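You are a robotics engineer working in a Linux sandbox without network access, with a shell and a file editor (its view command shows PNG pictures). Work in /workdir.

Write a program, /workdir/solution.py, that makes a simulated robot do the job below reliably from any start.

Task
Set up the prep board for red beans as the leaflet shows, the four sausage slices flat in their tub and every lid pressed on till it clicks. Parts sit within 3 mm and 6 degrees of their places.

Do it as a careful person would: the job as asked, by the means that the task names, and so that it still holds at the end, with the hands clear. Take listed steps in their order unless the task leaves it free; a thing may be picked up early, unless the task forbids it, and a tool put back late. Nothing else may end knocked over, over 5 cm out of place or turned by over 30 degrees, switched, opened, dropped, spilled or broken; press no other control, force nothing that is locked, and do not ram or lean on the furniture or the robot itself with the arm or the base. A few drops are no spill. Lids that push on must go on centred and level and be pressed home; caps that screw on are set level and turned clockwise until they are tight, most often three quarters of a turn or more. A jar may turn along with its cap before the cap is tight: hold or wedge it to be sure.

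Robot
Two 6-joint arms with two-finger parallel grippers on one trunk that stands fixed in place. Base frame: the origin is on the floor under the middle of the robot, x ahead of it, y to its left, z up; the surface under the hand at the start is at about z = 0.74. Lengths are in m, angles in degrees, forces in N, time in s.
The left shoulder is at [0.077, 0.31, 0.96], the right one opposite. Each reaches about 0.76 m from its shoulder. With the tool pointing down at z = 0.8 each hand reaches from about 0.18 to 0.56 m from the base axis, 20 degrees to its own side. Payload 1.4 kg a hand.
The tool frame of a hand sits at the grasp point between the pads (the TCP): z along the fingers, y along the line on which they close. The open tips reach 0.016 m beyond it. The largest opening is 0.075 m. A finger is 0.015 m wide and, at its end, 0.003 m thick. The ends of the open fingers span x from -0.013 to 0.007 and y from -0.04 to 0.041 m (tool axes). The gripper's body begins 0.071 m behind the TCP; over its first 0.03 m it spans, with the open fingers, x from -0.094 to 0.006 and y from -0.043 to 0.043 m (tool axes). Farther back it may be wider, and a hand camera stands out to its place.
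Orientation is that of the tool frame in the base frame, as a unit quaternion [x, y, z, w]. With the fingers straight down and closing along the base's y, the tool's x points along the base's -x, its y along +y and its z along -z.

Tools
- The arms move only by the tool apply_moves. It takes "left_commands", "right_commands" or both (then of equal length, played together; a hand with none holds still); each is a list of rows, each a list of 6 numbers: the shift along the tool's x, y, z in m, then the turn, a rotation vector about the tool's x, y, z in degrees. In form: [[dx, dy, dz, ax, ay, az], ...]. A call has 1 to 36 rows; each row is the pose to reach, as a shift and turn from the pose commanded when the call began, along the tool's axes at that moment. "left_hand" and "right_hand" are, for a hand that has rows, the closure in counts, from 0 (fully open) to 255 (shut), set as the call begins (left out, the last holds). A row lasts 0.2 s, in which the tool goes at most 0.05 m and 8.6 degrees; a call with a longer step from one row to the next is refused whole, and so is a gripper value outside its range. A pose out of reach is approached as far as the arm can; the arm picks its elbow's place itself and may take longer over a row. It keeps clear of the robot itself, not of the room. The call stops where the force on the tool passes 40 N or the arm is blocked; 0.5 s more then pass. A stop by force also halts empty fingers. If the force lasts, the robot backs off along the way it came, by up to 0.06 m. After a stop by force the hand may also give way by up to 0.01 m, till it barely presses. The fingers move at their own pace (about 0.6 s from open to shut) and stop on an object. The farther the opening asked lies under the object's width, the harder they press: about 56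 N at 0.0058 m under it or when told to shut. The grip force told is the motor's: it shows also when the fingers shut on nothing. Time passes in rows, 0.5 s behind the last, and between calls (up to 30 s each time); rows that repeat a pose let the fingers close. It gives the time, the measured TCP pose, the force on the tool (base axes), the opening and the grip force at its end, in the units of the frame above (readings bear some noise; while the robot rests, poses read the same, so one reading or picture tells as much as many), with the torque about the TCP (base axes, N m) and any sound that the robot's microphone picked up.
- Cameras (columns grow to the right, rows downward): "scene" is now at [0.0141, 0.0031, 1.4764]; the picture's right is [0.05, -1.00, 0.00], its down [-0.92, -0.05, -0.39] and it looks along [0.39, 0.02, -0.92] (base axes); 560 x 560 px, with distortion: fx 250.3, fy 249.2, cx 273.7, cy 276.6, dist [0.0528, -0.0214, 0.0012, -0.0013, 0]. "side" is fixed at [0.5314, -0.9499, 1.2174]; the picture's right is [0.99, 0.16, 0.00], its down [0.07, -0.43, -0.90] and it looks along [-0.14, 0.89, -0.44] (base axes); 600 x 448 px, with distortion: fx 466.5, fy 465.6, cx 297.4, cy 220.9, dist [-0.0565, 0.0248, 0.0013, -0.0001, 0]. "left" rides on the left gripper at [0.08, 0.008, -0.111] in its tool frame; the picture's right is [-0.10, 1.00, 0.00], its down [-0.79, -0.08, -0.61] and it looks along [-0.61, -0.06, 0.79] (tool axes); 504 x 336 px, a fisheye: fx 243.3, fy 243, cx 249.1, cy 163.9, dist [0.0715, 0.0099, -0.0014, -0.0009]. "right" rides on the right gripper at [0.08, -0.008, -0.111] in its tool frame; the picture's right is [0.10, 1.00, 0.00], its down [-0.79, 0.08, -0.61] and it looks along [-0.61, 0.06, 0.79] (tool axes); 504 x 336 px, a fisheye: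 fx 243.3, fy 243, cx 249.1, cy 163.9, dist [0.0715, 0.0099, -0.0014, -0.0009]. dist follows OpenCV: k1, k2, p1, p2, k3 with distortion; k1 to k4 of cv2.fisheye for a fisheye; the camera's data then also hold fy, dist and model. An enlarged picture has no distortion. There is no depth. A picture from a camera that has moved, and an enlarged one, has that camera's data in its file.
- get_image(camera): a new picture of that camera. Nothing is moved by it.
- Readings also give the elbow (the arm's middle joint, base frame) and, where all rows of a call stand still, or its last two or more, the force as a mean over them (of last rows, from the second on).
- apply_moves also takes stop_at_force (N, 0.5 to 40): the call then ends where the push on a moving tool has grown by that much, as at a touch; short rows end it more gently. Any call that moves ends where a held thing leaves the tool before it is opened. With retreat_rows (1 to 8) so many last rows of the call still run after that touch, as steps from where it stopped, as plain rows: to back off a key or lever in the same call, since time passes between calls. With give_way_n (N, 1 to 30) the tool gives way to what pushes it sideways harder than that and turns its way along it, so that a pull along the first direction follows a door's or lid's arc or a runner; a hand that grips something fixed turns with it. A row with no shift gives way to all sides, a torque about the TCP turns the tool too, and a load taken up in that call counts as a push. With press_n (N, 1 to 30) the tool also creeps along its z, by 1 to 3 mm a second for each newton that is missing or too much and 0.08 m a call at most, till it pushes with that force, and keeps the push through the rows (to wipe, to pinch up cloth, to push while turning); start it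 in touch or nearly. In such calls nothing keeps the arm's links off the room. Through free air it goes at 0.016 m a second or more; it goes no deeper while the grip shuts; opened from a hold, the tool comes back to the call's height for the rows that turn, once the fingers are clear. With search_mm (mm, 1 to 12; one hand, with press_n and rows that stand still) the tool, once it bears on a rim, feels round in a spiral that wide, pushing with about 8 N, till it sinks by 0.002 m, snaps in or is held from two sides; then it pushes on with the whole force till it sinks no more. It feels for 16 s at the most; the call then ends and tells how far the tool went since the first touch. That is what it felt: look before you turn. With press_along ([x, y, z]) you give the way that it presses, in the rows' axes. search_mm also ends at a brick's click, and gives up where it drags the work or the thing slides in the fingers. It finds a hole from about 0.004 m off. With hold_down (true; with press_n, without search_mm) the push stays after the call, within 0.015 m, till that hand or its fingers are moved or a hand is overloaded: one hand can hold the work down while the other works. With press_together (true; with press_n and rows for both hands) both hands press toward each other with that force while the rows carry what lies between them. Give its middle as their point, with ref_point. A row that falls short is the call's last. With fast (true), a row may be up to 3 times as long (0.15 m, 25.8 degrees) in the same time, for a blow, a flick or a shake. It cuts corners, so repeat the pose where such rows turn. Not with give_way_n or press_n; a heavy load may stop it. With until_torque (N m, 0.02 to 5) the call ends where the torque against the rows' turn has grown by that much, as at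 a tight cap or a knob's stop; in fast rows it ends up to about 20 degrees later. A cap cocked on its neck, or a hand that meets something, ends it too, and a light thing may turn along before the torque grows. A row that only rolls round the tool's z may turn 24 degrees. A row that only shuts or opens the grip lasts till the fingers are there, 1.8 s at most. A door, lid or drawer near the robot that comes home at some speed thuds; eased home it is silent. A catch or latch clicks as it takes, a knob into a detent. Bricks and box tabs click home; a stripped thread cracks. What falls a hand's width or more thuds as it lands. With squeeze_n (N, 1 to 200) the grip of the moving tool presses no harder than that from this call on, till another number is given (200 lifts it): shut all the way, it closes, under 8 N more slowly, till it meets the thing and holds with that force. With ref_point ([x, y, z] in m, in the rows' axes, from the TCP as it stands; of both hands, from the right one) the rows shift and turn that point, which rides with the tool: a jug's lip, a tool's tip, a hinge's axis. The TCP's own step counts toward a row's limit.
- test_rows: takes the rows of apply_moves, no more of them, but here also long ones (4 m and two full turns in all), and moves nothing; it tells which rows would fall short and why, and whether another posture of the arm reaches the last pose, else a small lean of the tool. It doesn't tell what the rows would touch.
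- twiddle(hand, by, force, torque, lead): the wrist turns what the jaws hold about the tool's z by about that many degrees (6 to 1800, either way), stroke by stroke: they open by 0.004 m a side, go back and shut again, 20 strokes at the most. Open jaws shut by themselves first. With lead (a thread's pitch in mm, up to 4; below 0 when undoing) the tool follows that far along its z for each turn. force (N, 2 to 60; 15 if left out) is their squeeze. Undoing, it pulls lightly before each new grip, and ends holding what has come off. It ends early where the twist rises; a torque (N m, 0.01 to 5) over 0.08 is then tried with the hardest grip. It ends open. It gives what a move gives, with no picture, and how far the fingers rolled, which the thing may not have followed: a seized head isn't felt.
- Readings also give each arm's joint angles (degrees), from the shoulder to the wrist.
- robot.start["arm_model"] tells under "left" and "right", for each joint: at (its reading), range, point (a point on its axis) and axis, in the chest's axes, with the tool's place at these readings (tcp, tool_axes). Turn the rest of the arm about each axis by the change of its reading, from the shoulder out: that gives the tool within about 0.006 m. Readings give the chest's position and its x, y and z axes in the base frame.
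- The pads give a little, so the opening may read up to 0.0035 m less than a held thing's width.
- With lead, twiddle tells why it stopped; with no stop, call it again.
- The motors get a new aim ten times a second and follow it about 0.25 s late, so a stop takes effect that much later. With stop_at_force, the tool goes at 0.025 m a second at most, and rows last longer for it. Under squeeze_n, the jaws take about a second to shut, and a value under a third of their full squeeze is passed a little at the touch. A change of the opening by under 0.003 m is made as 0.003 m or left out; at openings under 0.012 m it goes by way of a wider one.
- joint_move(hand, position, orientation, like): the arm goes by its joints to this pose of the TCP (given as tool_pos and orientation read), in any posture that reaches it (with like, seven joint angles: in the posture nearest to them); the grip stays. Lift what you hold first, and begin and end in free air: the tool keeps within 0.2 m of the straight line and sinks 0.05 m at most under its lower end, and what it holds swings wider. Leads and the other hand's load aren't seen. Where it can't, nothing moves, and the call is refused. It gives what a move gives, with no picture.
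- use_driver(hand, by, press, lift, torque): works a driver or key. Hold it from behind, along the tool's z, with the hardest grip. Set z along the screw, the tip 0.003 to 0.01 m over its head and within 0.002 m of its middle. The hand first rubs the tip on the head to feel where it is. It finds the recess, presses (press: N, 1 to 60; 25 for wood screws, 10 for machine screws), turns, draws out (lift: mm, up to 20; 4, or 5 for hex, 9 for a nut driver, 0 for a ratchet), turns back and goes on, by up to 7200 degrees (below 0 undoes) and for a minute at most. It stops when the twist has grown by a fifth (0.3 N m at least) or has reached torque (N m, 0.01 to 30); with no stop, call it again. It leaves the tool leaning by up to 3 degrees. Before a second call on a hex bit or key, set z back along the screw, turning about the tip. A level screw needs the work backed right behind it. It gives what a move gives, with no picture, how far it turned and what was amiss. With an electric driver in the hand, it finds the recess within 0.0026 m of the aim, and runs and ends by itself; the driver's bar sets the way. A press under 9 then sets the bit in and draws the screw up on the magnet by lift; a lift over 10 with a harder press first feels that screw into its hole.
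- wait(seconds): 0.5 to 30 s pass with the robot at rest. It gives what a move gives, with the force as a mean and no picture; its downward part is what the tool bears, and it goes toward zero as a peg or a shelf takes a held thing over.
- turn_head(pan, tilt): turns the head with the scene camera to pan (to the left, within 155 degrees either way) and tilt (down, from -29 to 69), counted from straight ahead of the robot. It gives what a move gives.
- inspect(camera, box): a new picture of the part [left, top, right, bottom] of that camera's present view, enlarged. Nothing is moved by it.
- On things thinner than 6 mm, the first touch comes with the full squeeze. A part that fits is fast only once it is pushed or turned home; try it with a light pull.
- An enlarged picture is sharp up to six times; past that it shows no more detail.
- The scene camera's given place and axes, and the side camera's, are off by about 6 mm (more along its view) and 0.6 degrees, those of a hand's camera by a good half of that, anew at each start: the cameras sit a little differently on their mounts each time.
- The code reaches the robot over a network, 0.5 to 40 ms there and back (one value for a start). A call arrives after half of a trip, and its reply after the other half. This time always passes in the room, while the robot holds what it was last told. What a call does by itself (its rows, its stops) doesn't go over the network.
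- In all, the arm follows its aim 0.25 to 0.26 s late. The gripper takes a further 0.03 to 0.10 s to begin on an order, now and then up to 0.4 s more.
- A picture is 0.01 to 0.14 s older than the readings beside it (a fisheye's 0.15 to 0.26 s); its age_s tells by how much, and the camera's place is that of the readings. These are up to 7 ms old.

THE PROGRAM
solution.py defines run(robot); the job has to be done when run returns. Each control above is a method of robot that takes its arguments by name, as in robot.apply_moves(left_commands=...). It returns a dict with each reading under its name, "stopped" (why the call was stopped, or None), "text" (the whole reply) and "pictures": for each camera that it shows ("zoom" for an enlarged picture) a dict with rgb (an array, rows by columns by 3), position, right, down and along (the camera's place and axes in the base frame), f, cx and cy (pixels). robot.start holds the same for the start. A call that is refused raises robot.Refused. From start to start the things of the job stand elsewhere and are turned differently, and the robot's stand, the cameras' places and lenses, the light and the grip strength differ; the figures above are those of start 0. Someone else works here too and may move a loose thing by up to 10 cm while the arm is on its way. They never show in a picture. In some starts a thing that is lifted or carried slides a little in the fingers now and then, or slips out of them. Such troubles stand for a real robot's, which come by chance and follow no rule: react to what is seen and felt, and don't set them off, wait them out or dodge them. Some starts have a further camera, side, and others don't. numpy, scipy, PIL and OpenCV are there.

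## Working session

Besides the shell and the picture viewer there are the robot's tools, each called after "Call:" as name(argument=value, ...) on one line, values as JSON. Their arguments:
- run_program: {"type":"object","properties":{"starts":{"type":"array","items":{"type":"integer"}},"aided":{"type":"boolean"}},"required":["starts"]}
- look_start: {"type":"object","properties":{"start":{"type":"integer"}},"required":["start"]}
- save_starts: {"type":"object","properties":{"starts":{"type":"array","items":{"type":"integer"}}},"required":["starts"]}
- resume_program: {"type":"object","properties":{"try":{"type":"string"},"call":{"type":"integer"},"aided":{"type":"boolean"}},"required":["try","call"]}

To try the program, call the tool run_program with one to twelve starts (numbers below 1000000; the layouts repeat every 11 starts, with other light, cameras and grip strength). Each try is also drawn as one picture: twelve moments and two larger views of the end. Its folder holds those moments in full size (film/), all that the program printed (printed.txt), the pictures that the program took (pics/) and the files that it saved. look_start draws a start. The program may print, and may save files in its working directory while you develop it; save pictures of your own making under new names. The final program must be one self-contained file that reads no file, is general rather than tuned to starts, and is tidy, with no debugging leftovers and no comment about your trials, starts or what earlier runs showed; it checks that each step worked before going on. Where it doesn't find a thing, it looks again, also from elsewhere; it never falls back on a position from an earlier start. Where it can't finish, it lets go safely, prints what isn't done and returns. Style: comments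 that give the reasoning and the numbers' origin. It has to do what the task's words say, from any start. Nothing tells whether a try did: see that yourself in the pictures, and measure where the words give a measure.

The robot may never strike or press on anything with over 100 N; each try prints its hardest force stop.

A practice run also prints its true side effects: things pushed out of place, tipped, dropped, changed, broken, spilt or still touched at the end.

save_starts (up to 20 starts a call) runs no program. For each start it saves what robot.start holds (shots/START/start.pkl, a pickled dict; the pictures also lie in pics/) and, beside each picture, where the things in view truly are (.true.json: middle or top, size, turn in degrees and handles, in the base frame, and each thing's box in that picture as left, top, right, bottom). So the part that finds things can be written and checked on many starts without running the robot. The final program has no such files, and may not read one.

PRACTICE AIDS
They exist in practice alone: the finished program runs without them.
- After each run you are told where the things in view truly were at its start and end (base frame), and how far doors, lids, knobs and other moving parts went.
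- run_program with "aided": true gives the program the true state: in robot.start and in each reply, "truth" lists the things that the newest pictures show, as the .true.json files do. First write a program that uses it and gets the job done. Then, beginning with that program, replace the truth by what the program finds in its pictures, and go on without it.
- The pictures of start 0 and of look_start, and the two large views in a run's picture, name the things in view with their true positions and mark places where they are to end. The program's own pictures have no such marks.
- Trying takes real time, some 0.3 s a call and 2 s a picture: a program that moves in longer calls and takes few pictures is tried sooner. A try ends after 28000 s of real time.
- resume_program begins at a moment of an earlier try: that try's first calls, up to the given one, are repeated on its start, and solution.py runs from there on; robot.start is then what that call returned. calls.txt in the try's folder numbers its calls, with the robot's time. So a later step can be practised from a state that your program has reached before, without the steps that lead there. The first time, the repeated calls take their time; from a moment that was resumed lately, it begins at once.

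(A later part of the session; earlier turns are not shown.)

```bash
cd /workdir; cat src/s5_plan.py
```

```text
# ---------------------------------------------------------------------------
# Planning
# ---------------------------------------------------------------------------

def bearing(side, point):
    """The direction and the distance of a point from the arm's upright axis."""
    offset = point - arm_base(side)
    return math.atan2(offset[1], offset[0]), math.hypot(offset[0], offset[1])


def sweep(side, start, end, step=0.035):
    """Poses on the way from start to end, swinging round the arm's axis. The hand
    turns about the vertical only, save for the change of its tilt, so what it holds stays upright."""
    ends = []
    for pose in (start, end):
        azimuth, distance = bearing(side, pose.p)
        heading = math.atan2(-pose.R[0, 1], pose.R[1, 1])
        ends.append((np.array([azimuth, distance, pose.p[2], wrap(heading - azimuth)]),
                     Pose(R=rot_z(-heading) @ pose.R)))
    (a, tilt_a), (b, tilt_b) = ends
    change = b - a
    length = math.hypot(change[0] * max(a[1], b[1]), norm(change[1:3]))
    turn = math.hypot(change[0] + change[3], norm(tilt_a.step_to(tilt_b)))
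    count = max(1, math.ceil(length / step), math.ceil(turn / (6.5 * DEG)))
    poses = []
    for share in np.arange(1, count + 1) / count:
        azimuth, distance, z, heading = a + share * change
        point = arm_base(side) * (1, 1, 0) + rot_z(azimuth) @ (distance, 0, z)
        poses.append(Pose(point, rot_z(azimuth + heading) @ tilt_a.toward(tilt_b, share).R))
    return poses


def joint_sweep(side, start, end):
    """Poses on the way from start to end with all joints turning evenly, which never leaves their ranges."""
    a, b = solve_arm(side, start), solve_arm(side, end)
    count = max(1, math.ceil(np.abs(b - a).max() / (4 * DEG)))
    return [arm_frames(side, a + (b - a) * (i + 1) / count)[-1] for i in range(count)]


def parked(side):
    """Hand raised to about the head's height, where it hides nothing of the table."""
    return Pose((0.42, 0.3 * SIDES[side], 1.31), tool_axes(0, 80 * DEG))


def finger_points():
    """Points on the edges of a finger whose inner face lies at y = 0."""
    front = [(0.007, z) for z in (0.016, 0.01, 0.003, -0.004, -0.011, -0.018, -0.025, -0.034, -0.045, -0.057, -0.07)]
    back = [(0.001, 0.016), (-0.0045, 0.016), (-0.01, 0.01), (-0.015, 0.004), (-0.023, -0.003), (-0.032, -0.01),
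            (-0.041, -0.017), (-0.05, -0.024), (-0.065, -0.029), (-0.08, -0.034), (-0.097, -0.04)]
    middle = [(-0.005, 0.0), (-0.01, -0.012), (-0.015, -0.028), (-0.03, -0.04), (-0.055, -0.05)]
    x, z = np.array(front + back + middle).T
    thickness = np.interp(-z, (-0.016, 0.0105, 0.024, 0.043), (0.0027, 0.0072, 0.013, 0.021))
    return np.r_[np.c_[x, 0 * x, z], np.c_[x, thickness, z]]


def body_balls(side):
    """Balls (x, y, z, radius) in the tool frame that cover the gripper's body, the
    wrist's motor, and the camera, whose housing measures 28 x 20 x 24 mm, with its stalk."""
    mount = camera_mount(side)
    balls = [(x, y, -0.086, 0.018) for x in np.linspace(-0.082, -0.008, 4) for y in np.linspace(-0.042, 0.042, 4)]
    balls += [(-0.044, 0, -0.125, 0.045), (-0.11, 0, -0.17, 0.045)]
    balls += [(*mount.world(point), 0.0)
              for point in itertools.product((-0.014, 0, 0.014), (-0.01, 0.01), (0, -0.012, -0.024))]
    balls += [(*point, 0.006) for point in line(mount.world([0, 0.003, -0.024]), (-0.02, 0, -0.17), 6, 0.1)]
    return np.array(balls)


FINGER_POINTS = finger_points()
BODY_BALLS = {side: body_balls(side) for side in SIDES}
LINK_RADIUS = 0.045


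def box_distance(points, low, high):
    beyond = np.maximum(low - points, points - high)
    return norm(np.maximum(beyond, 0)) + np.minimum(beyond.max(-1), 0)


class Room:
    """The obstacles as they stand, without some of the parts, and with others also at their goals."""

    def __init__(self, scene, without=(), coming=()):
        self.scene = scene
        self.parts = [part for part in scene.parts if part not in without and part is not scene.plate]
        self.parts += [Part(part.kind, part.colour, Pose(scene.goal(part))) for part in coming]
        self.middles = np.array([part.middle for part in self.parts]).reshape(-1, 3)
        self.axes = np.array([part.pose.R[:, 2] for part in self.parts]).reshape(-1, 3)
        self.sizes = np.array([(part.radius, part.height / 2) for part in self.parts]).reshape(-1, 2)

    def to_parts(self, points):
        offsets = points[:, None] - self.middles
        along = np.einsum('npk,pk->np', offsets, self.axes)
        out = np.sqrt(np.maximum(np.einsum('npk,npk->np', offsets, offsets) - along ** 2, 0)) - self.sizes[:, 0]
        up = np.abs(along) - self.sizes[:, 1]
        return np.where((out > 0) & (up > 0), np.hypot(out, up), np.maximum(out, up))

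    def to_things(self, points):
        """Each point's distance from the nearest obstacle, the table and the plate aside."""
        scene = self.scene
        gaps = [self.to_parts(points).min(1, initial=1.0),
                box_distance(scene.board.pose.local(points), np.r_[-Board.HALF, -0.1], np.r_[Board.HALF, 0]),
                # The wall and the leaflet are known from the head only, so they get a wider berth.
                scene.wall - 0.012 - points[:, 1],
                # The platform that the arms stand on.
                box_distance(points, np.array([-1, -0.46, 0]), np.array([0.175, 0.46, 0.895]))]
        if scene.leaflet:
            gaps.append(box_distance(scene.leaflet.sheet.local(points), np.array([0, -Leaflet.HALF_WIDTH, -0.05]),
                                     np.array([0.1, Leaflet.HALF_WIDTH, Leaflet.LENGTH])) - 0.005)
        return np.min(gaps, 0)

    def table_room(self, spots):
        """How much bare table there is round each of these spots on it."""
        gap, plate = self.to_things(spots + 0.007 * UP), self.scene.plate
        return gap if plate.pose is None else np.minimum(gap, norm(spots - plate.pose.p) - plate.radius)

    def above_ground(self, points):
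        """Each point's height over the table, or over the plate, which is a shallow dish."""
        height, plate = points[:, 2] - TABLE_Z, self.scene.plate
        if plate.pose is None:
            return height
        out = norm((points - plate.pose.p)[:, :2]) - plate.radius
        return height - np.interp(out, (-0.022, -0.002, 0.003, 0.006), (PLATE_FLOOR, plate.height, plate.height, 0))

    def clearance(self, side, tool, q, opening, load=None):
        """The least room round the arm at this pose, the fingers' over the ground aside."""
        half = FINGER_POINTS + (0, opening / 2, 0)
        fingers = tool.world(np.r_[half, half * (1, -1, 1)] if load is None else np.r_[half, half * (1, -1, 1), load])
        frames = arm_frames(side, q)
        links = np.r_[line(frames[2].p, frames[3].p, 5, 0), [frames[4].p]]
        balls = np.r_[tool.world(BODY_BALLS[side][:, :3]), links]
        radii = np.r_[BODY_BALLS[side][:, 3], [LINK_RADIUS] * len(links)]
        gaps = self.to_things(np.r_[fingers, balls])
        if self.above_ground(fingers).min() < 0:
            return -1.0
        # Only the fingers are seen beside what they might touch, so all else needs 2 mm more.
        return min(gaps[:len(fingers)].min(), (gaps[len(fingers):] - radii).min() - 0.002,
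                   (self.above_ground(balls) - radii).min() + 0.001)


# How far under a part's top the fingertips take it. A slice's lower half stays
# free to go into its tub, which is too narrow for the fingers.
GRASP_DEPTH = {'tub': 0.02, 'jar': 0.02, 'lid': 0.01, 'slice': 0.0075}
# How much wider than a part the fingers are to take it, and to let go of it in its place.
TAKING, LEAVING = 0.018, 0.009
TILTS = np.array([0, 10, -12, 18, 24, 29, 34, 38, 42, 46, 49, 52, 55, 58, 61, 64, 67]) * DEG
HEADINGS = np.arange(36) * 10 * DEG
# Which heading it comes to if the one of the row is turned by that of the column.
TURNED = np.add.outer(np.arange(36), np.arange(36)) % 36
# Whatever travels keeps over this height, which clears a lidded tub on the board by 2 cm.
CRUISE_Z = TABLE_Z + 0.092


class Hold:
    """A way to hold an upright part: the hand's tilt, and how far the tips pass the part's axis."""

    axis = UP

    def __init__(self, part, tilt, bite, depth=None):
        self.part, self.tilt, self.bite, self.width = part, tilt, bite, 2 * part.radius
        self.depth = GRASP_DEPTH[part.kind] if depth is None else depth
        # Falling short of the axis is a last resort, for things at the very end of the reach.
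        self.cost = (tilt / (45 * DEG)) ** 2 + 150 * max(0.0, 0.003 * math.sin(tilt) - bite)

    def tool(self, spot, heading):
        """The tool's pose when the part stands on a spot."""
        axes = tool_axes(heading, self.tilt)
        # The lowest point of the fingertips: their middle when upright, else a corner.
        tip = (0.0014 + 0.0056 * np.clip(self.tilt / (20 * DEG), -1, 1), 0, TIP)
        at = spot + rot_z(heading) @ (self.bite, 0, self.part.height - self.depth)
        return Pose(at - axes @ tip, axes)

    def grasp(self, heading):
        """The tool's pose for taking the part where it is."""
        return self.tool(self.part.pose.p, heading)


class Clasp:
    """A way to hold a part that has fallen: the hand's tilt, where the part's axis points
    at heading zero, and how far along that axis the fingertips pass it."""

    bite = 0.0
    PASS = 0.007

    def __init__(self, part, tilt, axis, along):
        self.part, self.tilt, self.axis, self.along = part, tilt, axis, along
        self.endwise = abs(axis[1]) > 0.7
        self.width = part.height if self.endwise else 2 * part.radius
        self.depth = max(part.rise, part.radius) + self.PASS
        self.cost = (tilt / (60 * DEG)) ** 2

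    def on(self, pose, heading):
        axes = tool_axes(heading, self.tilt)
        return Pose(pose.world(UP * self.along) - axes @ (0, 0, TIP - self.PASS), axes)

    def tool(self, spot, heading):
        return self.on(self.part.posed(spot, rot_z(heading) @ swing(UP, self.axis)), heading)

    @property
    def headings(self):
        """Unless the part stands on its head, its axis leaves no choice."""
        return HEADINGS if self.axis[2] < -0.97 else [direction(self.part.pose.R[:, 2]) - direction(self.axis)]

    def grasp(self, heading):
        return self.on(self.part.pose, min(self.headings, key=lambda other: abs(wrap(other - heading))))

    def leaning(self, lean):
        """The same hold after the hand has tipped the part to this lean."""
        now = math.atan2(self.axis[0], self.axis[2])
        then = math.copysign(lean, now)
        return Clasp(self.part, self.tilt + now - then, rot_y(then) @ UP, self.along)


def holds(part):
    found = []
    for tilt in TILTS:
        bites = [0.003 * math.sin(tilt)] + ([-0.002, -0.005] if tilt > 40 * DEG else [])
        found += [Hold(part, tilt, bite) for bite in bites]
    return found


def stance_cost(hand, tool, foot, room, opening):
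    """What speaks against working on a part at foot from this tool pose; infinite if it can't be done."""
    q = hand.calibration.reaching(tool)
    raised = None if q is None else hand.calibration.reaching(tool.shifted(UP * (CRUISE_Z + 0.004 - foot[2])))
    if raised is None:
        return math.inf
    gap = room.clearance(hand.side, tool, q, opening)
    if gap < 0.002:
        return math.inf
    # The fine corrections need some range left in each joint, above all in the elbow.
    low, high = hand.calibration.ranges()
    spare = np.minimum(q - low, high - np.maximum(q, raised)) / (np.array([8, 8, 26, 12, 10, 10]) * DEG)
    cramped = np.maximum(1 - spare, 0) ** 2 @ (0.8, 0.8, 2.0, 0.8, 0.8, 0.8)
    eye = tool.world(camera_mount(hand.side).p)
    blind = room.to_parts(line(eye, foot, 12, 0.1)).min(initial=1.0) < 0.003
    return 0.004 / gap + cramped + 0.08 * (q[4] ** 2 + q[5] ** 2) + 0.6 * blind


class Stance:
    """A hand with a hold for a part on some spot: what each heading costs, and the one to take."""

    def __init__(self, hand, hold, spot, room, play=TAKING, headings=HEADINGS):
        self.hand, self.hold, self.spot = hand, hold, spot
        self.opening = min(FULL_OPENING, hold.width + play)
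        azimuth, distance = bearing(hand.side, spot)
        self.costs = np.full(len(headings), math.inf)
        # No heading reaches farther than this.
        if distance + hold.bite < 0.56 + 0.22 * abs(math.sin(hold.tilt)):
            for i in np.flatnonzero(np.abs(wrap(np.array(headings) - azimuth)) < 125 * DEG):
                self.costs[i] = stance_cost(hand, hold.tool(spot, headings[i]), spot, room, self.opening)
        self.costs += hold.cost + hold.part.mishaps[hand.side, hold.tilt]
        self.heading = headings[self.costs.argmin()]
        self.for_good = False

    @property
    def cost(self):
        return self.costs.min()

    def blame(self):
        """It has led to trouble, so others are preferred from now on."""
        self.hold.part.mishaps[self.hand.side, self.hold.tilt] += 1

    def facing(self, heading):
        stance = copy.copy(self)
        stance.heading = heading
        return stance

    def tool(self, spot):
        return self.hold.tool(spot, self.heading)


def by_cost(options):
    return sorted((option for option in options if option.cost < math.inf), key=lambda option: option.cost)


def stances(hands, part, spot, room, play=TAKING):
    return by_cost(Stance(hand, hold, spot, room, play) for hand in hands for hold in holds(part))


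class Move:
    """Picking a part up and setting it down, with the headings that make its whole way cheapest.

    rest is what remains of that way, by how many headings this move turns the part."""

    def __init__(self, pick, put, rest):
        costs = pick.costs[:, None] + put.costs[TURNED]
        first, turn = np.unravel_index((costs + rest).argmin(), costs.shape)
        self.pick, self.put = pick.facing(HEADINGS[first]), put.facing(HEADINGS[TURNED[first, turn]])
        # The same as rest, for the move before this one.
        self.remaining = (costs.min(0) + rest[TURNED]).min(1)
        self.cost = self.remaining[0]


ANY_TURN = np.zeros(36)


def free_spots(room, part):
    """Places on the table, short of the next bench, with a finger's room all round the part."""
    spots = table_grid(0.02, TABLE_Z, (0.26, 0.62), (-0.42, 0.5)).reshape(-1, 3)
    return spots[room.table_room(spots) > part.radius + 0.022]


def spread_out(spots, gap):
    """The spots in their order, but for those within gap of an earlier one."""
    while len(spots):
        yield spots[0]
        spots = spots[norm(spots - spots[0]) > gap]


def plan_stopover(picks, onward, room, part, rest=ANY_TURN, away_from=None):
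    """The best move to a spot from which one of the onward stances can go on with the part, or None."""
    def strain(options, spots):
        # How far a hand reaches with ease grows with its tilt.
        return np.min([np.abs(norm((spots - arm_base(s.hand.side))[:, :2]) - 0.42 - 0.22 * math.sin(s.hold.tilt))
                       + 0.03 * (s.cost - options[0].cost) for s in options], 0)

    moves = []
    spots = free_spots(room, part)
    if away_from is not None:
        spots = spots[norm(spots - away_from) > 0.13]
    order = np.argsort(np.maximum(strain(picks, spots), strain(onward, spots)))
    for tried, spot in enumerate(spread_out(spots[order], 0.029)):
        if tried >= (12 if moves else 60):
            break
        then = np.min([Move(Stance(s.hand, s.hold, spot, room), s, rest).remaining for s in onward], 0)
        if then.min() < (moves[0].cost if moves else math.inf):
            moves = by_cost(moves + [Move(pick, Stance(pick.hand, pick.hold, spot, room), then) for pick in picks])
    return moves[0] if moves else None


def shortlist(options):
    """For each hand its best stance and two with ever more tilt, which reach farther."""
    chosen = []
    for option in options:
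        same = [other.hold.tilt for other in chosen if other.hand is option.hand]
        if len(same) < 3 and all(option.hold.tilt > tilt + 9 * DEG for tilt in same):
            chosen.append(option)
    return chosen


def shows_label_end(middle):
    """For each heading, whether the camera has an end of a label in view whose middle points this way."""
    # The camera is on the side away from the heading, and shows 35 degrees to either side well.
    return np.abs(np.abs(wrap(HEADINGS + math.pi - middle)) - LABEL_ARC / 2 * DEG) < 35 * DEG


def plan_move(hands, scene, part, turn=None):
    """The next move of a part toward its goal, where it may have to arrive turned by some angle.

    It leads to the goal or to a stopover; if there is no way, it is None."""
    room = Room(scene, [part])
    picks = stances(hands, part, part.pose.p, room)
    puts = stances(hands, part, scene.goal(part), Room(scene, [part, scene.host(part)]), LEAVING)
    rest = ANY_TURN
    for put in puts:
        # A steep hand sees and presses better, so the last stance counts double.
        put.costs, put.for_good = 2 * put.costs, True
        if turn is not None:
            # The exact heading will lie somewhere between this one and the next.
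            put.costs = ndimage.maximum_filter1d(put.costs, 3, mode='wrap')
            put.costs += 0.6 * ~shows_label_end(scene.board.front)
            rest = np.where(np.arange(36) == round(turn / HEADINGS[1]) % 36, 0, math.inf)
    puts = by_cost(puts)
    if not picks or not puts:
        return None
    moves = by_cost(Move(pick, put, rest) for pick in picks for put in puts
                    if pick.hand is put.hand and (pick.hold.tilt, pick.hold.bite) == (put.hold.tilt, put.hold.bite))
    # Every further grasp is a risk of its own.
    detour = 1.0
    if not moves or moves[0].cost > picks[0].cost + puts[0].cost + 2 * detour:
        stopover = plan_stopover(shortlist(picks), shortlist(puts), room, part, rest)
        if stopover and (not moves or stopover.cost + detour < moves[0].cost):
            return stopover
    if moves:
        return moves[0]
    return plan_fetch(picks, room, part) if picks[0].hold.tilt > 20 * DEG else None


def plan_fetch(picks, room, part, away_from=None):
    """A move that brings the part to where a steep hand can take it, or None."""
    if not picks:
        return None
    steep = copy.copy(picks[0])
    steep.hold, steep.costs = Hold(part, 10 * DEG, 0.0), ANY_TURN
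    return plan_stopover(shortlist(picks), [steep], room, part, away_from=away_from)


def plan_rescue(hands, scene, coming):
    """A move that fetches a loose part before the coming one shuts it in at its goal, or None."""
    for part in scene.loose:
        if part is coming or part.fallen or norm(part.pose.p - scene.goal(coming)) > 0.24:
            continue
        now, then = (stances(hands, part, part.pose.p, room)
                     for room in (Room(scene, [part]), Room(scene, [part, coming], [coming])))
        if now and (not then or then[0].cost > now[0].cost + 1):
            move = plan_fetch(now, Room(scene, [part], scene.tubs + scene.lids), part)
            if move:
                return move
    return None


def plan_clearing(hands, scene, part):
    """A move that sets aside a loose neighbour which keeps the hands from the part, or None."""
    for other in sorted(scene.loose, key=lambda other: norm(other.pose.p - part.pose.p))[1:4]:
        room = Room(scene, [part, other])
        if not other.fallen and (clasps(hands, part, room) if part.fallen else stances(hands, part, part.pose.p, room)):
            room = Room(scene, [other])
            move = plan_fetch(stances(hands, other, other.pose.p, room), room, other, part.pose.p)
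            if move:
                return move
    return None


def clasps(hands, part, room):
    """The stances for taking a fallen part: across its round, or end to end if it lies."""
    lean, height = min(part.pose.lean, 179 * DEG), part.height
    # It is held near the end that is to be uppermost, so that the slanted hand keeps off the table.
    inset = min(0.015, height / 4)
    grips = [(rot_y(sign * lean) @ UP, height - inset if lean < 110 * DEG else inset) for sign in (1, -1)]
    if abs(lean - 90 * DEG) < 10 * DEG:
        grips += [(rot_x(sign * 90 * DEG) @ UP, height / 2) for sign in (1, -1)]
    options = [Clasp(part, tilt * DEG, axis, along) for axis, along in grips for tilt in range(-55, 70, 5)]
    return by_cost(Stance(hand, hold, part.spot, room, headings=hold.headings) for hand in hands for hold in options)


Step = collections.namedtuple('Step', 'cost pick put')


def plan_righting(hands, scene, part, at_once=False):
    """A move that stands a fallen part up, or else lays it where that can be done next, or None.

    The hand tips it about the line on which the fingers close."""
    room = Room(scene, [part])
    picks = clasps(hands, part, room)
    spots = free_spots(room, part)
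    spots = spots[np.argsort(norm(spots - part.spot))]

    def puts(hand, hold):
        """Stances on two spots, as near to the part as may be, at each of some distances from the arm."""
        distances = norm((spots - arm_base(hand.side))[:, :2])
        for distance in np.arange(0.27, 0.6, 0.06) if abs(hold.tilt) < 70 * DEG else ():
            for spot in itertools.islice(spread_out(spots[np.abs(distances - distance) < 0.015], 0.1), 2):
                yield Stance(hand, hold, spot, room)

    def standing_up(pick):
        # Let go at up to half the lean at which it would topple, it drops onto its foot.
        most = math.atan2(2 * part.radius, part.height) / 2
        for share in () if pick.hold.endwise else (0, 0.5, 1):
            for put in puts(pick.hand, pick.hold.leaning(share * most)):
                yield Step(pick.cost + put.cost + 0.7 * share, pick, put)

    def laying_down(pick):
        for put in puts(pick.hand, pick.hold if pick.hold.endwise else pick.hold.leaning(90 * DEG)):
            # The hand can tip it up best at 0.28 m if its top points away from the arm, else at 0.48 m.
            azimuth, distance = bearing(pick.hand.side, put.spot)
            away = np.cos(HEADINGS + direction(put.hold.axis) - azimuth)
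            put.costs += ((distance - 0.38 + 0.1 * away) / 0.06) ** 2
            yield Step(pick.cost + put.cost, pick, put.facing(HEADINGS[put.costs.argmin()]))

    steps = by_cost(step for pick in picks for step in standing_up(pick))
    if not steps and not at_once:
        steps, now, tried = by_cost(step for pick in picks for step in laying_down(pick)), part.pose, []
        for step in steps:
            laid = part.posed(step.put.spot, rot_z(step.put.heading) @ swing(UP, step.put.hold.axis))
            if len(tried) < 8 and all(norm(laid.p - other.p) > 0.03 for other in tried):
                tried.append(laid)
                part.pose = laid
                onward, part.pose = plan_righting(hands, scene, part, True), now
                if onward:
                    return step
    return steps[0] if steps else None


class Drag:
    """Drawing a flat part nearer with the shut fingertips on its top. The hand lies on its
    side for this: with its camera off the table it can tilt more, and so reaches farther."""

    def __init__(self, hand, axes, pull):
        self.hand, self.axes, self.pull = hand, axes, pull

    def tool(self, foot, height):
        # A little short of the middle, so that the part trails straight.
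        return Pose(foot + UP * height + unit(self.pull) * 0.005 - self.axes @ (0, 0, TIP), self.axes)


def plan_drag(hands, scene, part, beyond):
    """The best way to draw a flat part toward the nearer arm if it is beyond this distance, or None."""
    hand = min(hands, key=lambda h: bearing(h.side, part.pose.p)[1])
    azimuth, distance = bearing(hand.side, part.pose.p)
    room, best = Room(scene, [part]), (math.inf, None)
    if part.kind not in ('lid', 'slice') or distance < beyond:
        return None
    for veer in np.arange(-45, 46, 15) * DEG:
        # 0.65 m is within easy reach.
        lengths = np.arange(0.005, max(distance - 0.65, 0.03) / math.cos(veer), 0.005)
        way = part.pose.p - lengths[:, None] * rot_z(azimuth + veer)[:, 0]
        free = np.cumprod(room.table_room(way) > part.radius + 0.008).sum()
        if free < 3:
            continue
        for tilt, roll, turn in itertools.product((60, 55, 50), (90, -90), (0, 15, -15)):
            axes = tool_axes(azimuth + turn * DEG, tilt * DEG) @ rot_z(roll * DEG)
            drag = Drag(hand, axes, way[free - 1] - part.pose.p)
            cost = max(stance_cost(hand, drag.tool(foot, part.height), foot, room, 0.0)
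                       for foot in line(part.pose.p, way[free - 1], 4, 0))
            cost += abs(veer) + 30 * max(0.0, bearing(hand.side, way[free - 1])[1] - 0.66)
            best = min(best, (cost, drag), key=lambda pair: pair[0])
    return best[1]


def plan_look(hands, scene, part, liking):
    """A stance from which an empty hand has a close, slanting view of a part, or None.

    liking tells for each heading by how much it is preferred."""
    room, others, options = Room(scene), Room(scene, [part]), []
    for hand, tilt in itertools.product(hands, (5, 20, 35, 50)):
        stance = Stance(hand, Hold(part, tilt * DEG, -0.06, -0.03), part.spot, room, FULL_OPENING)
        stance.costs -= liking
        for i in np.flatnonzero(stance.costs < math.inf):
            eye = stance.hold.tool(part.spot, HEADINGS[i]).world(camera_mount(hand.side).p)
            sight = line(eye, part.spot + UP * part.rise / 2, 25, 0)
            stance.costs[i] += 2 * (others.to_parts(sight).min(initial=1.0) < 0.008)
        options.append(stance.facing(HEADINGS[stance.costs.argmin()]))
    return next(iter(by_cost(options)), None)


def plan_peek(hands, scene, tub, depth, at_hand):
    """A hand, by preference the one at hand, and its pose for looking this deep into a tub, or None."""
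    room, best = Room(scene), (math.inf, None)
    # The tub's wall may hide up to a third of what lies there.
    slants = [slant for slant in (0, 6, 12, 18, 27, 36, 45) if depth * math.tan(slant * DEG) < 0.015]
    for hand, tilt, roll, slant in itertools.product(hands, range(-20, 61, 10), range(-90, 91, 30), slants):
        axes = tool_axes(bearing(hand.side, tub.top)[0], tilt * DEG) @ rot_z(roll * DEG)
        camera = Pose(R=axes) @ hand.mount
        sight = unit(math.tan(slant * DEG) * unit(camera.R[:, 2] * (1, 1, 0)) - UP)
        across, down, along = sight @ camera.R
        # The fingers fill the picture's lower half. From 0.17 m, they just clear the tub.
        if abs(math.atan2(across, along)) < 38 * DEG and -27 * DEG < math.asin(down) < 0:
            tool = Pose(tub.top - 0.17 * sight - camera.p, axes)
            cost = stance_cost(hand, tool, tub.top, room, FULL_OPENING) + (slant / 12) ** 2 + (hand is not at_hand)
            best = min(best, (cost, (hand, tool)), key=lambda pair: pair[0])
    return best[1]


def cruising(side, tool, load):
    """The pose, raised till the hand and its load pass over everything on the table."""
    balls = BODY_BALLS[side]
    points = np.r_[FINGER_POINTS + (0, 0.04, 0), FINGER_POINTS * (1, -1, 1) - (0, 0.04, 0), load]
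    lowest = min(tool.world(points)[:, 2].min(), (tool.world(balls[:, :3])[:, 2] - balls[:, 3]).min())
    return tool.shifted(UP * max(0.0, CRUISE_Z - lowest))


def plan_route(hand, goal, room):
    """Poses from where the hand is to above goal: up, then across, if need be drawn in on the way."""
    side, load = hand.side, hand.load
    # In following a part that has turned in its fingers, the hand may have got to where it can't rise straight.
    start, end = hand.calibration.within_reach(cruising(side, hand.pose, load)), cruising(side, goal, load)
    direct = sweep(side, start, end)
    middle = direct[len(direct) // 2]
    azimuth, distance = bearing(side, middle.p)
    heading = math.atan2(-middle.R[0, 1], middle.R[1, 1])
    vias = [[]] + [[Pose(middle.p + rot_z(azimuth) @ (radius - distance, 0, rise), rot_z(turn) @ middle.R)]
                   for rise in (0, 0.05) for radius in (distance - 0.04, distance - 0.1, 0.42, 0.5)
                   for turn in (0, wrap(azimuth - heading))]
    # An empty hand may tilt as it likes.
    for via, way in itertools.product(vias, (sweep,) if hand.held else (sweep, joint_sweep)):
        stops = [start] + via + [end]
        poses = [cruising(side, pose, load) for a, b in zip(stops, stops[1:]) for pose in way(side, a, b)]
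        joints = [hand.calibration.reaching(pose, JOINT_SPARE) for pose in poses]
        if all(q is not None for q in joints):
            gaps = [room.clearance(side, pose, q, FULL_OPENING, load) for pose, q in zip(poses, joints)]
            if min(gaps) >= min(0.008, gaps[0], gaps[-1]):
                return [start] + poses
    return None
```

```bash
cd /workdir; cat src/s6_hand.py
```

```text
# ---------------------------------------------------------------------------
# Driving an arm
# ---------------------------------------------------------------------------

# Steps per row of 0.2 s; apply_moves allows 0.05 m and 8.6 degrees.
BRISK, GENTLE, CREEP = 0.035, 0.01, 0.003
ROW_TURN = 7 * DEG
# Joints that turn fast trail unevenly, so that the hand dips by centimetres. Near the
# table they keep to a pace at which it dips by 5 mm at most: heights, and turns per row.
JOINT_PACE = (0.92, 1.05), (2.5 * DEG, 7 * DEG)
MOST_ROWS = 36


class Trouble(Exception):
    """A step has not gone as planned."""


class Hand:
    """One arm with its gripper and camera. All poses given to it are true ones."""

    def __init__(self, robot, side):
        self.robot, self.side = robot, side
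        self.calibration = Calibration(side)
        self.mount, self.mount_doubt = camera_mount(side), spread(0.003, 0.35 * DEG)
        self.held, self.in_hand, self.suspected = None, None, None
        self.held_width, self.clicks = 0.0, 0
        self.read(robot.start)
        self.command = self.reading

    def read(self, reply):
        side = self.side
        self.reply = reply
        self.reading = Pose(reply[f'{side}_tool_pos'], Rotation.from_quat(reply[f'{side}_orientation']).as_matrix())
        self.opening = reply[f'{side}_width']
        self.force = np.array(reply.get(f'{side}_mean force', reply[f'{side}_contact_force']))
        self.clicks += any(word in str(reply.get('heard')) for word in ('snap', 'click'))

    @property
    def pose(self):
        return self.calibration.true_pose(self.reading)

    @property
    def load(self):
        """Points on what the hand holds, in the tool frame."""
        if not self.held:
            return np.zeros((0, 3))
        return Part(self.held.kind, self.held.colour, self.in_hand).hull()

    @property
    def business_end(self):
        """The held part's foot, or else the fingertips, in the tool frame."""
        return self.in_hand.p if self.held else np.array([0, 0, TIP])

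    def command_for(self, pose, push=(0, 0, 0)):
        """The command that brings the tool to a pose, where it pushes with the force push.

        The joints yield, the wrist's above all, so that a deeper aim alone would also push
        sideways. Each joint is aimed off by just what it will yield to that force."""
        q = self.calibration.confine(self.calibration.joints_for(pose))
        frames = arm_frames(self.side, q)
        tip = frames[-1].world(self.business_end)
        levers = np.array([np.cross(frame.R[:, axis], tip - frame.p) for frame, axis in zip(frames, JOINT_AXES)])
        return arm_frames(self.side, self.calibration.confine(q + levers @ push / JOINT_STIFFNESS))[-1]

    def send(self, commands, opening=None, pace=BRISK, rest=2, lag=math.inf, **options):
        """Goes through commanded poses in straight lines, at most pace a row, and stays for rest rows.

        With stop_at_force it returns whether it touched something. Any other stop is
        trouble, and so is ending over lag short of the command."""
        poses = [self.command]
        for end in commands:
            start = poses[-1]
            step = start.step_to(end)
            bend = np.abs(solve_arm(self.side, end) - solve_arm(self.side, start))[1:4].max()
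            count = math.ceil(max(norm(step[:3]) / pace, norm(step[3:]) / ROW_TURN, 1e-9,
                                  bend / np.interp(min(start.p[2], end.p[2]), *JOINT_PACE)))
            poses += [start.toward(end, (i + 1) / count) for i in range(count)]
        poses = poses[1:] + poses[-1:] * rest
        if opening is not None:
            options[f'{self.side}_hand'] = int(round(255 * (1 - opening / FULL_OPENING)))
        for first in range(0, len(poses), MOST_ROWS):
            batch = poses[first:first + MOST_ROWS]
            steps = [self.command.inverse() @ pose for pose in batch]
            rows = [[*step.p, *np.degrees(rotvec(step.R))] for step in steps]
            self.read(self.robot.apply_moves(**{f'{self.side}_commands': rows}, **options))
            reason = self.reply['stopped']
            if reason:
                # The reply tells where a stop has left the robot's command.
                way = [a.toward(b, share) for a, b in zip([self.command] + batch, batch)
                       for share in np.linspace(0, 1, 21)]
                self.command = self.reading if 'the measured one' in reason else min(way, key=self.distance)
                if 'as much as was asked' in reason:
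                    return True
                raise self.stall(reason.split(';')[0])
            self.command = batch[-1]
            if self.distance(self.command) > lag:
                # A row out of reach is the call's last, and the reply doesn't tell which it was.
                self.command = self.reading
                raise self.stall('falls short')
        return False

    def stall(self, what):
        """The trouble of a stop. Near the end of the elbow's or the wrist's range, that is cut shorter."""
        q, (low, high) = solve_arm(self.side, self.reading), self.calibration.ranges()
        spare = min(q[2] - low[2], high[3] - q[3])
        if spare < 8 * DEG:
            self.calibration.caution = min(self.calibration.caution + max(0.0, spare) + 4 * DEG, 12 * DEG)
        return Trouble(f'the {self.side} hand {what}')

    def distance(self, command):
        return norm(command.step_to(self.reading) * (1, 1, 1, 0.1, 0.1, 0.1))

    def follow(self, poses, pace=BRISK, **options):
        return self.send([self.command_for(pose) for pose in poses], pace=pace, lag=0.022, **options)

    def realign(self):
        """Corrects the command on record, in free air; returns whether it was wrong.

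        Stops may leave the robot's command shifted and turned from it, and the next long
        move would go astray. Weight and friction alone make up to 6 mm and 1.3 degrees."""
        step = self.command.step_to(self.reading)
        wrong = norm(step[:3]) > 0.009 or norm(step[3:]) > 1.5 * DEG
        if wrong:
            self.command = self.reading
        return wrong

    def arrive(self, route, opening):
        """Follows a route through free air, and waits till the camera can take a sharp picture."""
        self.realign()
        # A picture is up to 0.26 s old, so the soft wrist has to be at rest well before it.
        self.follow(route, rest=5, opening=opening)
        if self.realign():
            self.follow(route[-1:], rest=5)

    def settle(self, pose, tolerance, pace=GENTLE, **options):
        """Goes to a pose close by, or till it meets something; returns how far above the pose it ends.

        Friction and weight hold the arm a little off its command. Rows count from that
        command, so shifting it on record leads all later ones on. An ever smaller part
        of the miss will do; with all of it, the sticking joints would hunt."""
        miss = pose.world(self.business_end) - self.pose.world(self.business_end)
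        for share in (0.6, 0.5, 0.3, 0.3, 0):
            touched = self.follow([pose], pace, **options)
            before, miss = miss, pose.world(self.business_end) - self.pose.world(self.business_end)
            if touched:
                # Friction alone can feel like a touch, but then the hand gets farther next time.
                if norm(miss) < 0.0045 or norm(miss - before) < 0.002:
                    break
            elif norm(miss * (1, 1, 0.5)) < tolerance:
                break
            else:
                self.command = self.command.shifted(-share * np.clip(miss, -0.005, 0.005))
        return -miss[2]

    def lower(self, pose, force):
        """Lowers the held part till it stands; returns how far above pose that is."""
        return self.settle(pose.shifted(-0.0015 * UP), math.inf, CREEP, stop_at_force=force) - 0.0015

    def press(self, touch, most):
        """Pushes straight down ever harder from the pose touch, till a click is heard or the force is most."""
        free, clicks = self.force, self.clicks
        push, felt, way = np.zeros(3), np.zeros(3), [self.command_for(touch)]
        for _ in range(14):
            push -= np.r_[np.clip(-0.5 * felt[:2], -2, 2), min(5.0, most + 1 - felt[2])]
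            way.append(self.command_for(touch, push))
            self.send(way[-1:], pace=0.005, rest=3)
            felt = self.force - free
            slid = norm(self.pose.world(self.business_end) - touch.world(self.business_end)) > 0.018
            if slid or self.clicks > clicks or max(felt[2], self.force[2] - 3) > most:
                break
        self.send(way[::-1])

    def stroke(self, poses, force):
        """Rests the fingertips on something with this force and draws it along through the poses."""
        self.send([self.command_for(poses[0], -force * UP)], pace=CREEP)
        self.send([self.command_for(pose, -force * UP) for pose in poses[1:]], pace=0.004)
        self.send([self.command_for(poses[-1].shifted(UP * 0.005))], pace=0.005)

    def carrying(self, stance, spot):
        """The tool pose at which the held part rests on a spot as the stance has it, however it has slid."""
        axes = stance.tool(spot).R @ self.in_hand.R
        axes = swing(axes[:, 2], rot_z(stance.heading) @ stance.hold.axis) @ axes
        return self.held.posed(spot, axes) @ self.in_hand.inverse()

    def grip(self, opening, rows=4, **options):
        """Moves the fingers and waits till they stand still, since they may begin late."""
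        self.send([], opening, rest=rows, **options)
        for _ in range(4):
            before = self.opening
            if abs(before - opening) < 0.003:
                return
            self.send([])
            if abs(self.opening - before) < 0.0008:
                return

    def close_on(self, part, width):
        """Shuts the fingers on a part; returns whether they hold something of about this width."""
        # A slice dents from about 7 N on, and the first touch passes the squeeze that is asked for.
        with contextlib.suppress(Trouble):
            # Pushed over from one finger to the other, a part may seem to leave them.
            self.grip(0, 7, squeeze_n=2 if part.kind == 'slice' else 15)
        if self.reply['stopped']:
            self.grip(0, 7)
        # The pads centre it and square it up.
        pose = self.pose.inverse() @ part.pose
        axis = pose.R[:, 2]
        square = unit(axis * ((0, 1, 0) if abs(axis[1]) > 0.7 else (1, 0, 1)))
        self.in_hand = Pose((pose.p + axis * part.height / 2) * (1, 0, 1) - square * part.height / 2,
                            swing(axis, square) @ pose.R)
        self.held_width = self.opening
        if width - (0.012 if part.kind == 'slice' and width > part.height else 0.005) < self.opening < width + 0.005:
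            self.held = part
        return self.held is part

    def has_lost_hold(self):
        return abs(self.opening - self.held_width) > 0.008

    def picture(self, point=None, half=140):
        """The whole picture, or an enlarged one of half pixels round a point."""
        if point is None:
            picture = self.robot.get_image(camera=self.side)['pictures'][self.side]
        else:
            lens = View(self.robot.start['pictures'][self.side], self.pose @ self.mount)
            middle = np.clip(lens.project(point), half, lens.size - half)
            box = [int(v) for v in np.r_[middle - half, middle + half]]
            picture = self.robot.inspect(camera=self.side, box=box)['pictures']['zoom']
        return View(picture)

    def see_fingers(self, view):
        """Refines the camera's place on the hand from the open fingers in a view."""
        view.pose = self.mount
        reach = 0.004 + 20 * math.sqrt(self.mount_doubt[0, 0])
        fit = Fit(view, {Fingers(self.opening): FIXED}, [], self.mount_doubt, reach)
        if fit.overall > 0.6:
            self.mount, self.mount_doubt = view.pose, fit.doubt[view] + spread(0.0002, 0)
        return fit.overall > 0.6

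    def place_view(self, view, scene, point, boldness):
        """Fits the view's camera and the things in it to each other, and learns from that.

        Returns the fit, or None if the things aren't there as expected, or would put
        the camera over boldness standard deviations from where it should be."""
        view.pose, doubt = self.calibration.expect(self.reading, self.mount)
        tool = view.pose @ self.mount.inverse()
        hide_gripper(view, tool, self.opening, 0.012 + 4 * math.sqrt(self.mount_doubt[0, 0]))
        if self.held:
            self.held.pose = tool @ self.in_hand
            view.hide(self.held.hull(0.002), 0)
        # So near, the hand's own shadow and the insides of things upset the expected contrasts.
        view.leniency = 0.4
        scene.anchor()
        others = [thing for thing in scene.things if thing is not self.held]
        things = [thing for thing in others if thing.kind != 'leaflet']
        before = [thing.pose for thing in things]
        # The angle by which the outlines may be off, for the camera's doubt and 3 mm of the things'.
        shift_doubt = np.trace(doubt[:3, :3]) + 0.003 ** 2
        blur = math.sqrt(np.trace(doubt[3:, 3:]) + shift_doubt / norm(point - view.pose.p) ** 2)
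        fit = Fit(view, {thing: thing.doubt for thing in things}, others, doubt, min(2 * blur, 12 * DEG))
        shift = self.calibration.expected.step_to(view.pose)
        plausible = shift @ np.linalg.solve(doubt, shift) < boldness ** 2
        good = fit.overall > 0.45 and fit.points_on_edge >= 25 and plausible
        for thing, pose in zip(things, before):
            # From over 0.3 m off, the head has seen it better.
            if not good or fit.support[thing] < 0.4 or fit.seen[thing] < 0.2 or norm(pose.p - view.pose.p) > 0.3:
                thing.pose = pose
        if not good:
            return None
        self.calibration.learn(self.reading, self.mount, view.pose, fit.doubt[view])
        return fit

    def see_held(self, view, scene):
        """Finds how the held part sits in the fingers; returns how much of its outline agrees.

        That is known to 2 mm, or else the part has slid. Edges behind it can
        feign a slide, so one is only suspected till a second view shows the same."""
        part, tool = self.held, view.pose @ self.mount.inverse()
        view.usable[:] = 1
        hide_gripper(view, tool, self.opening, 0.012)
        # Level along the pads, across them, and down.
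        axes = np.kron(np.eye(2), swing(tool.R[:, 2], -UP) @ tool.R)

        def attempt(slides, turn, reach):
            # The flat pads keep it centred and square; it can slide, and turn about their line.
            part.pose = tool @ self.in_hand
            doubt = spread(slides, (0.4 * DEG, turn, 0.4 * DEG))
            fit = Fit(view, {part: axes @ doubt @ axes.T}, scene.things, FIXED, reach)
            return fit.support[part], tool.inverse() @ part.pose

        def is_plain(slid):
            # A slide along the line of sight changes only its size, which is too easily feigned.
            before, after = (pose.world(UP * part.height / 2) for pose in (self.in_hand, slid))
            shift, sight = after - before, unit(before - self.mount.p)
            turn = norm(self.in_hand.step_to(slid)[3:])
            return abs(shift @ sight) < 2 * norm(np.cross(shift, sight)) or turn > 12 * DEG

        # Little of a slice shows between the fingers, so it is trusted to sit about as it was taken.
        slides = (0.0008, 0.0002, 0.0015) if part.kind == 'slice' else (0.0018, 0.001, 0.0018)
        support, in_hand = attempt(slides, 0.8 * DEG, 0)
        earlier, self.suspected = self.suspected, None
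        if support < 0.7:
            fits = attempt((0.004, 0.001, 0.004), 5 * DEG, 2 * DEG), attempt((0.008, 0.001, 0.008), 12 * DEG, 5 * DEG)
            better, slid = max(fits, key=lambda pair: pair[0] * is_plain(pair[1]))
            if better > max(0.55, support + 0.15) and is_plain(slid):
                if earlier and (np.abs(earlier.step_to(slid)) < np.repeat((0.002, 3 * DEG), 3)).all():
                    support, in_hand = better, slid
                else:
                    self.suspected = slid
        if support > 0.35 and not self.suspected:
            self.in_hand = in_hand
        part.pose = tool @ self.in_hand
        return support
```

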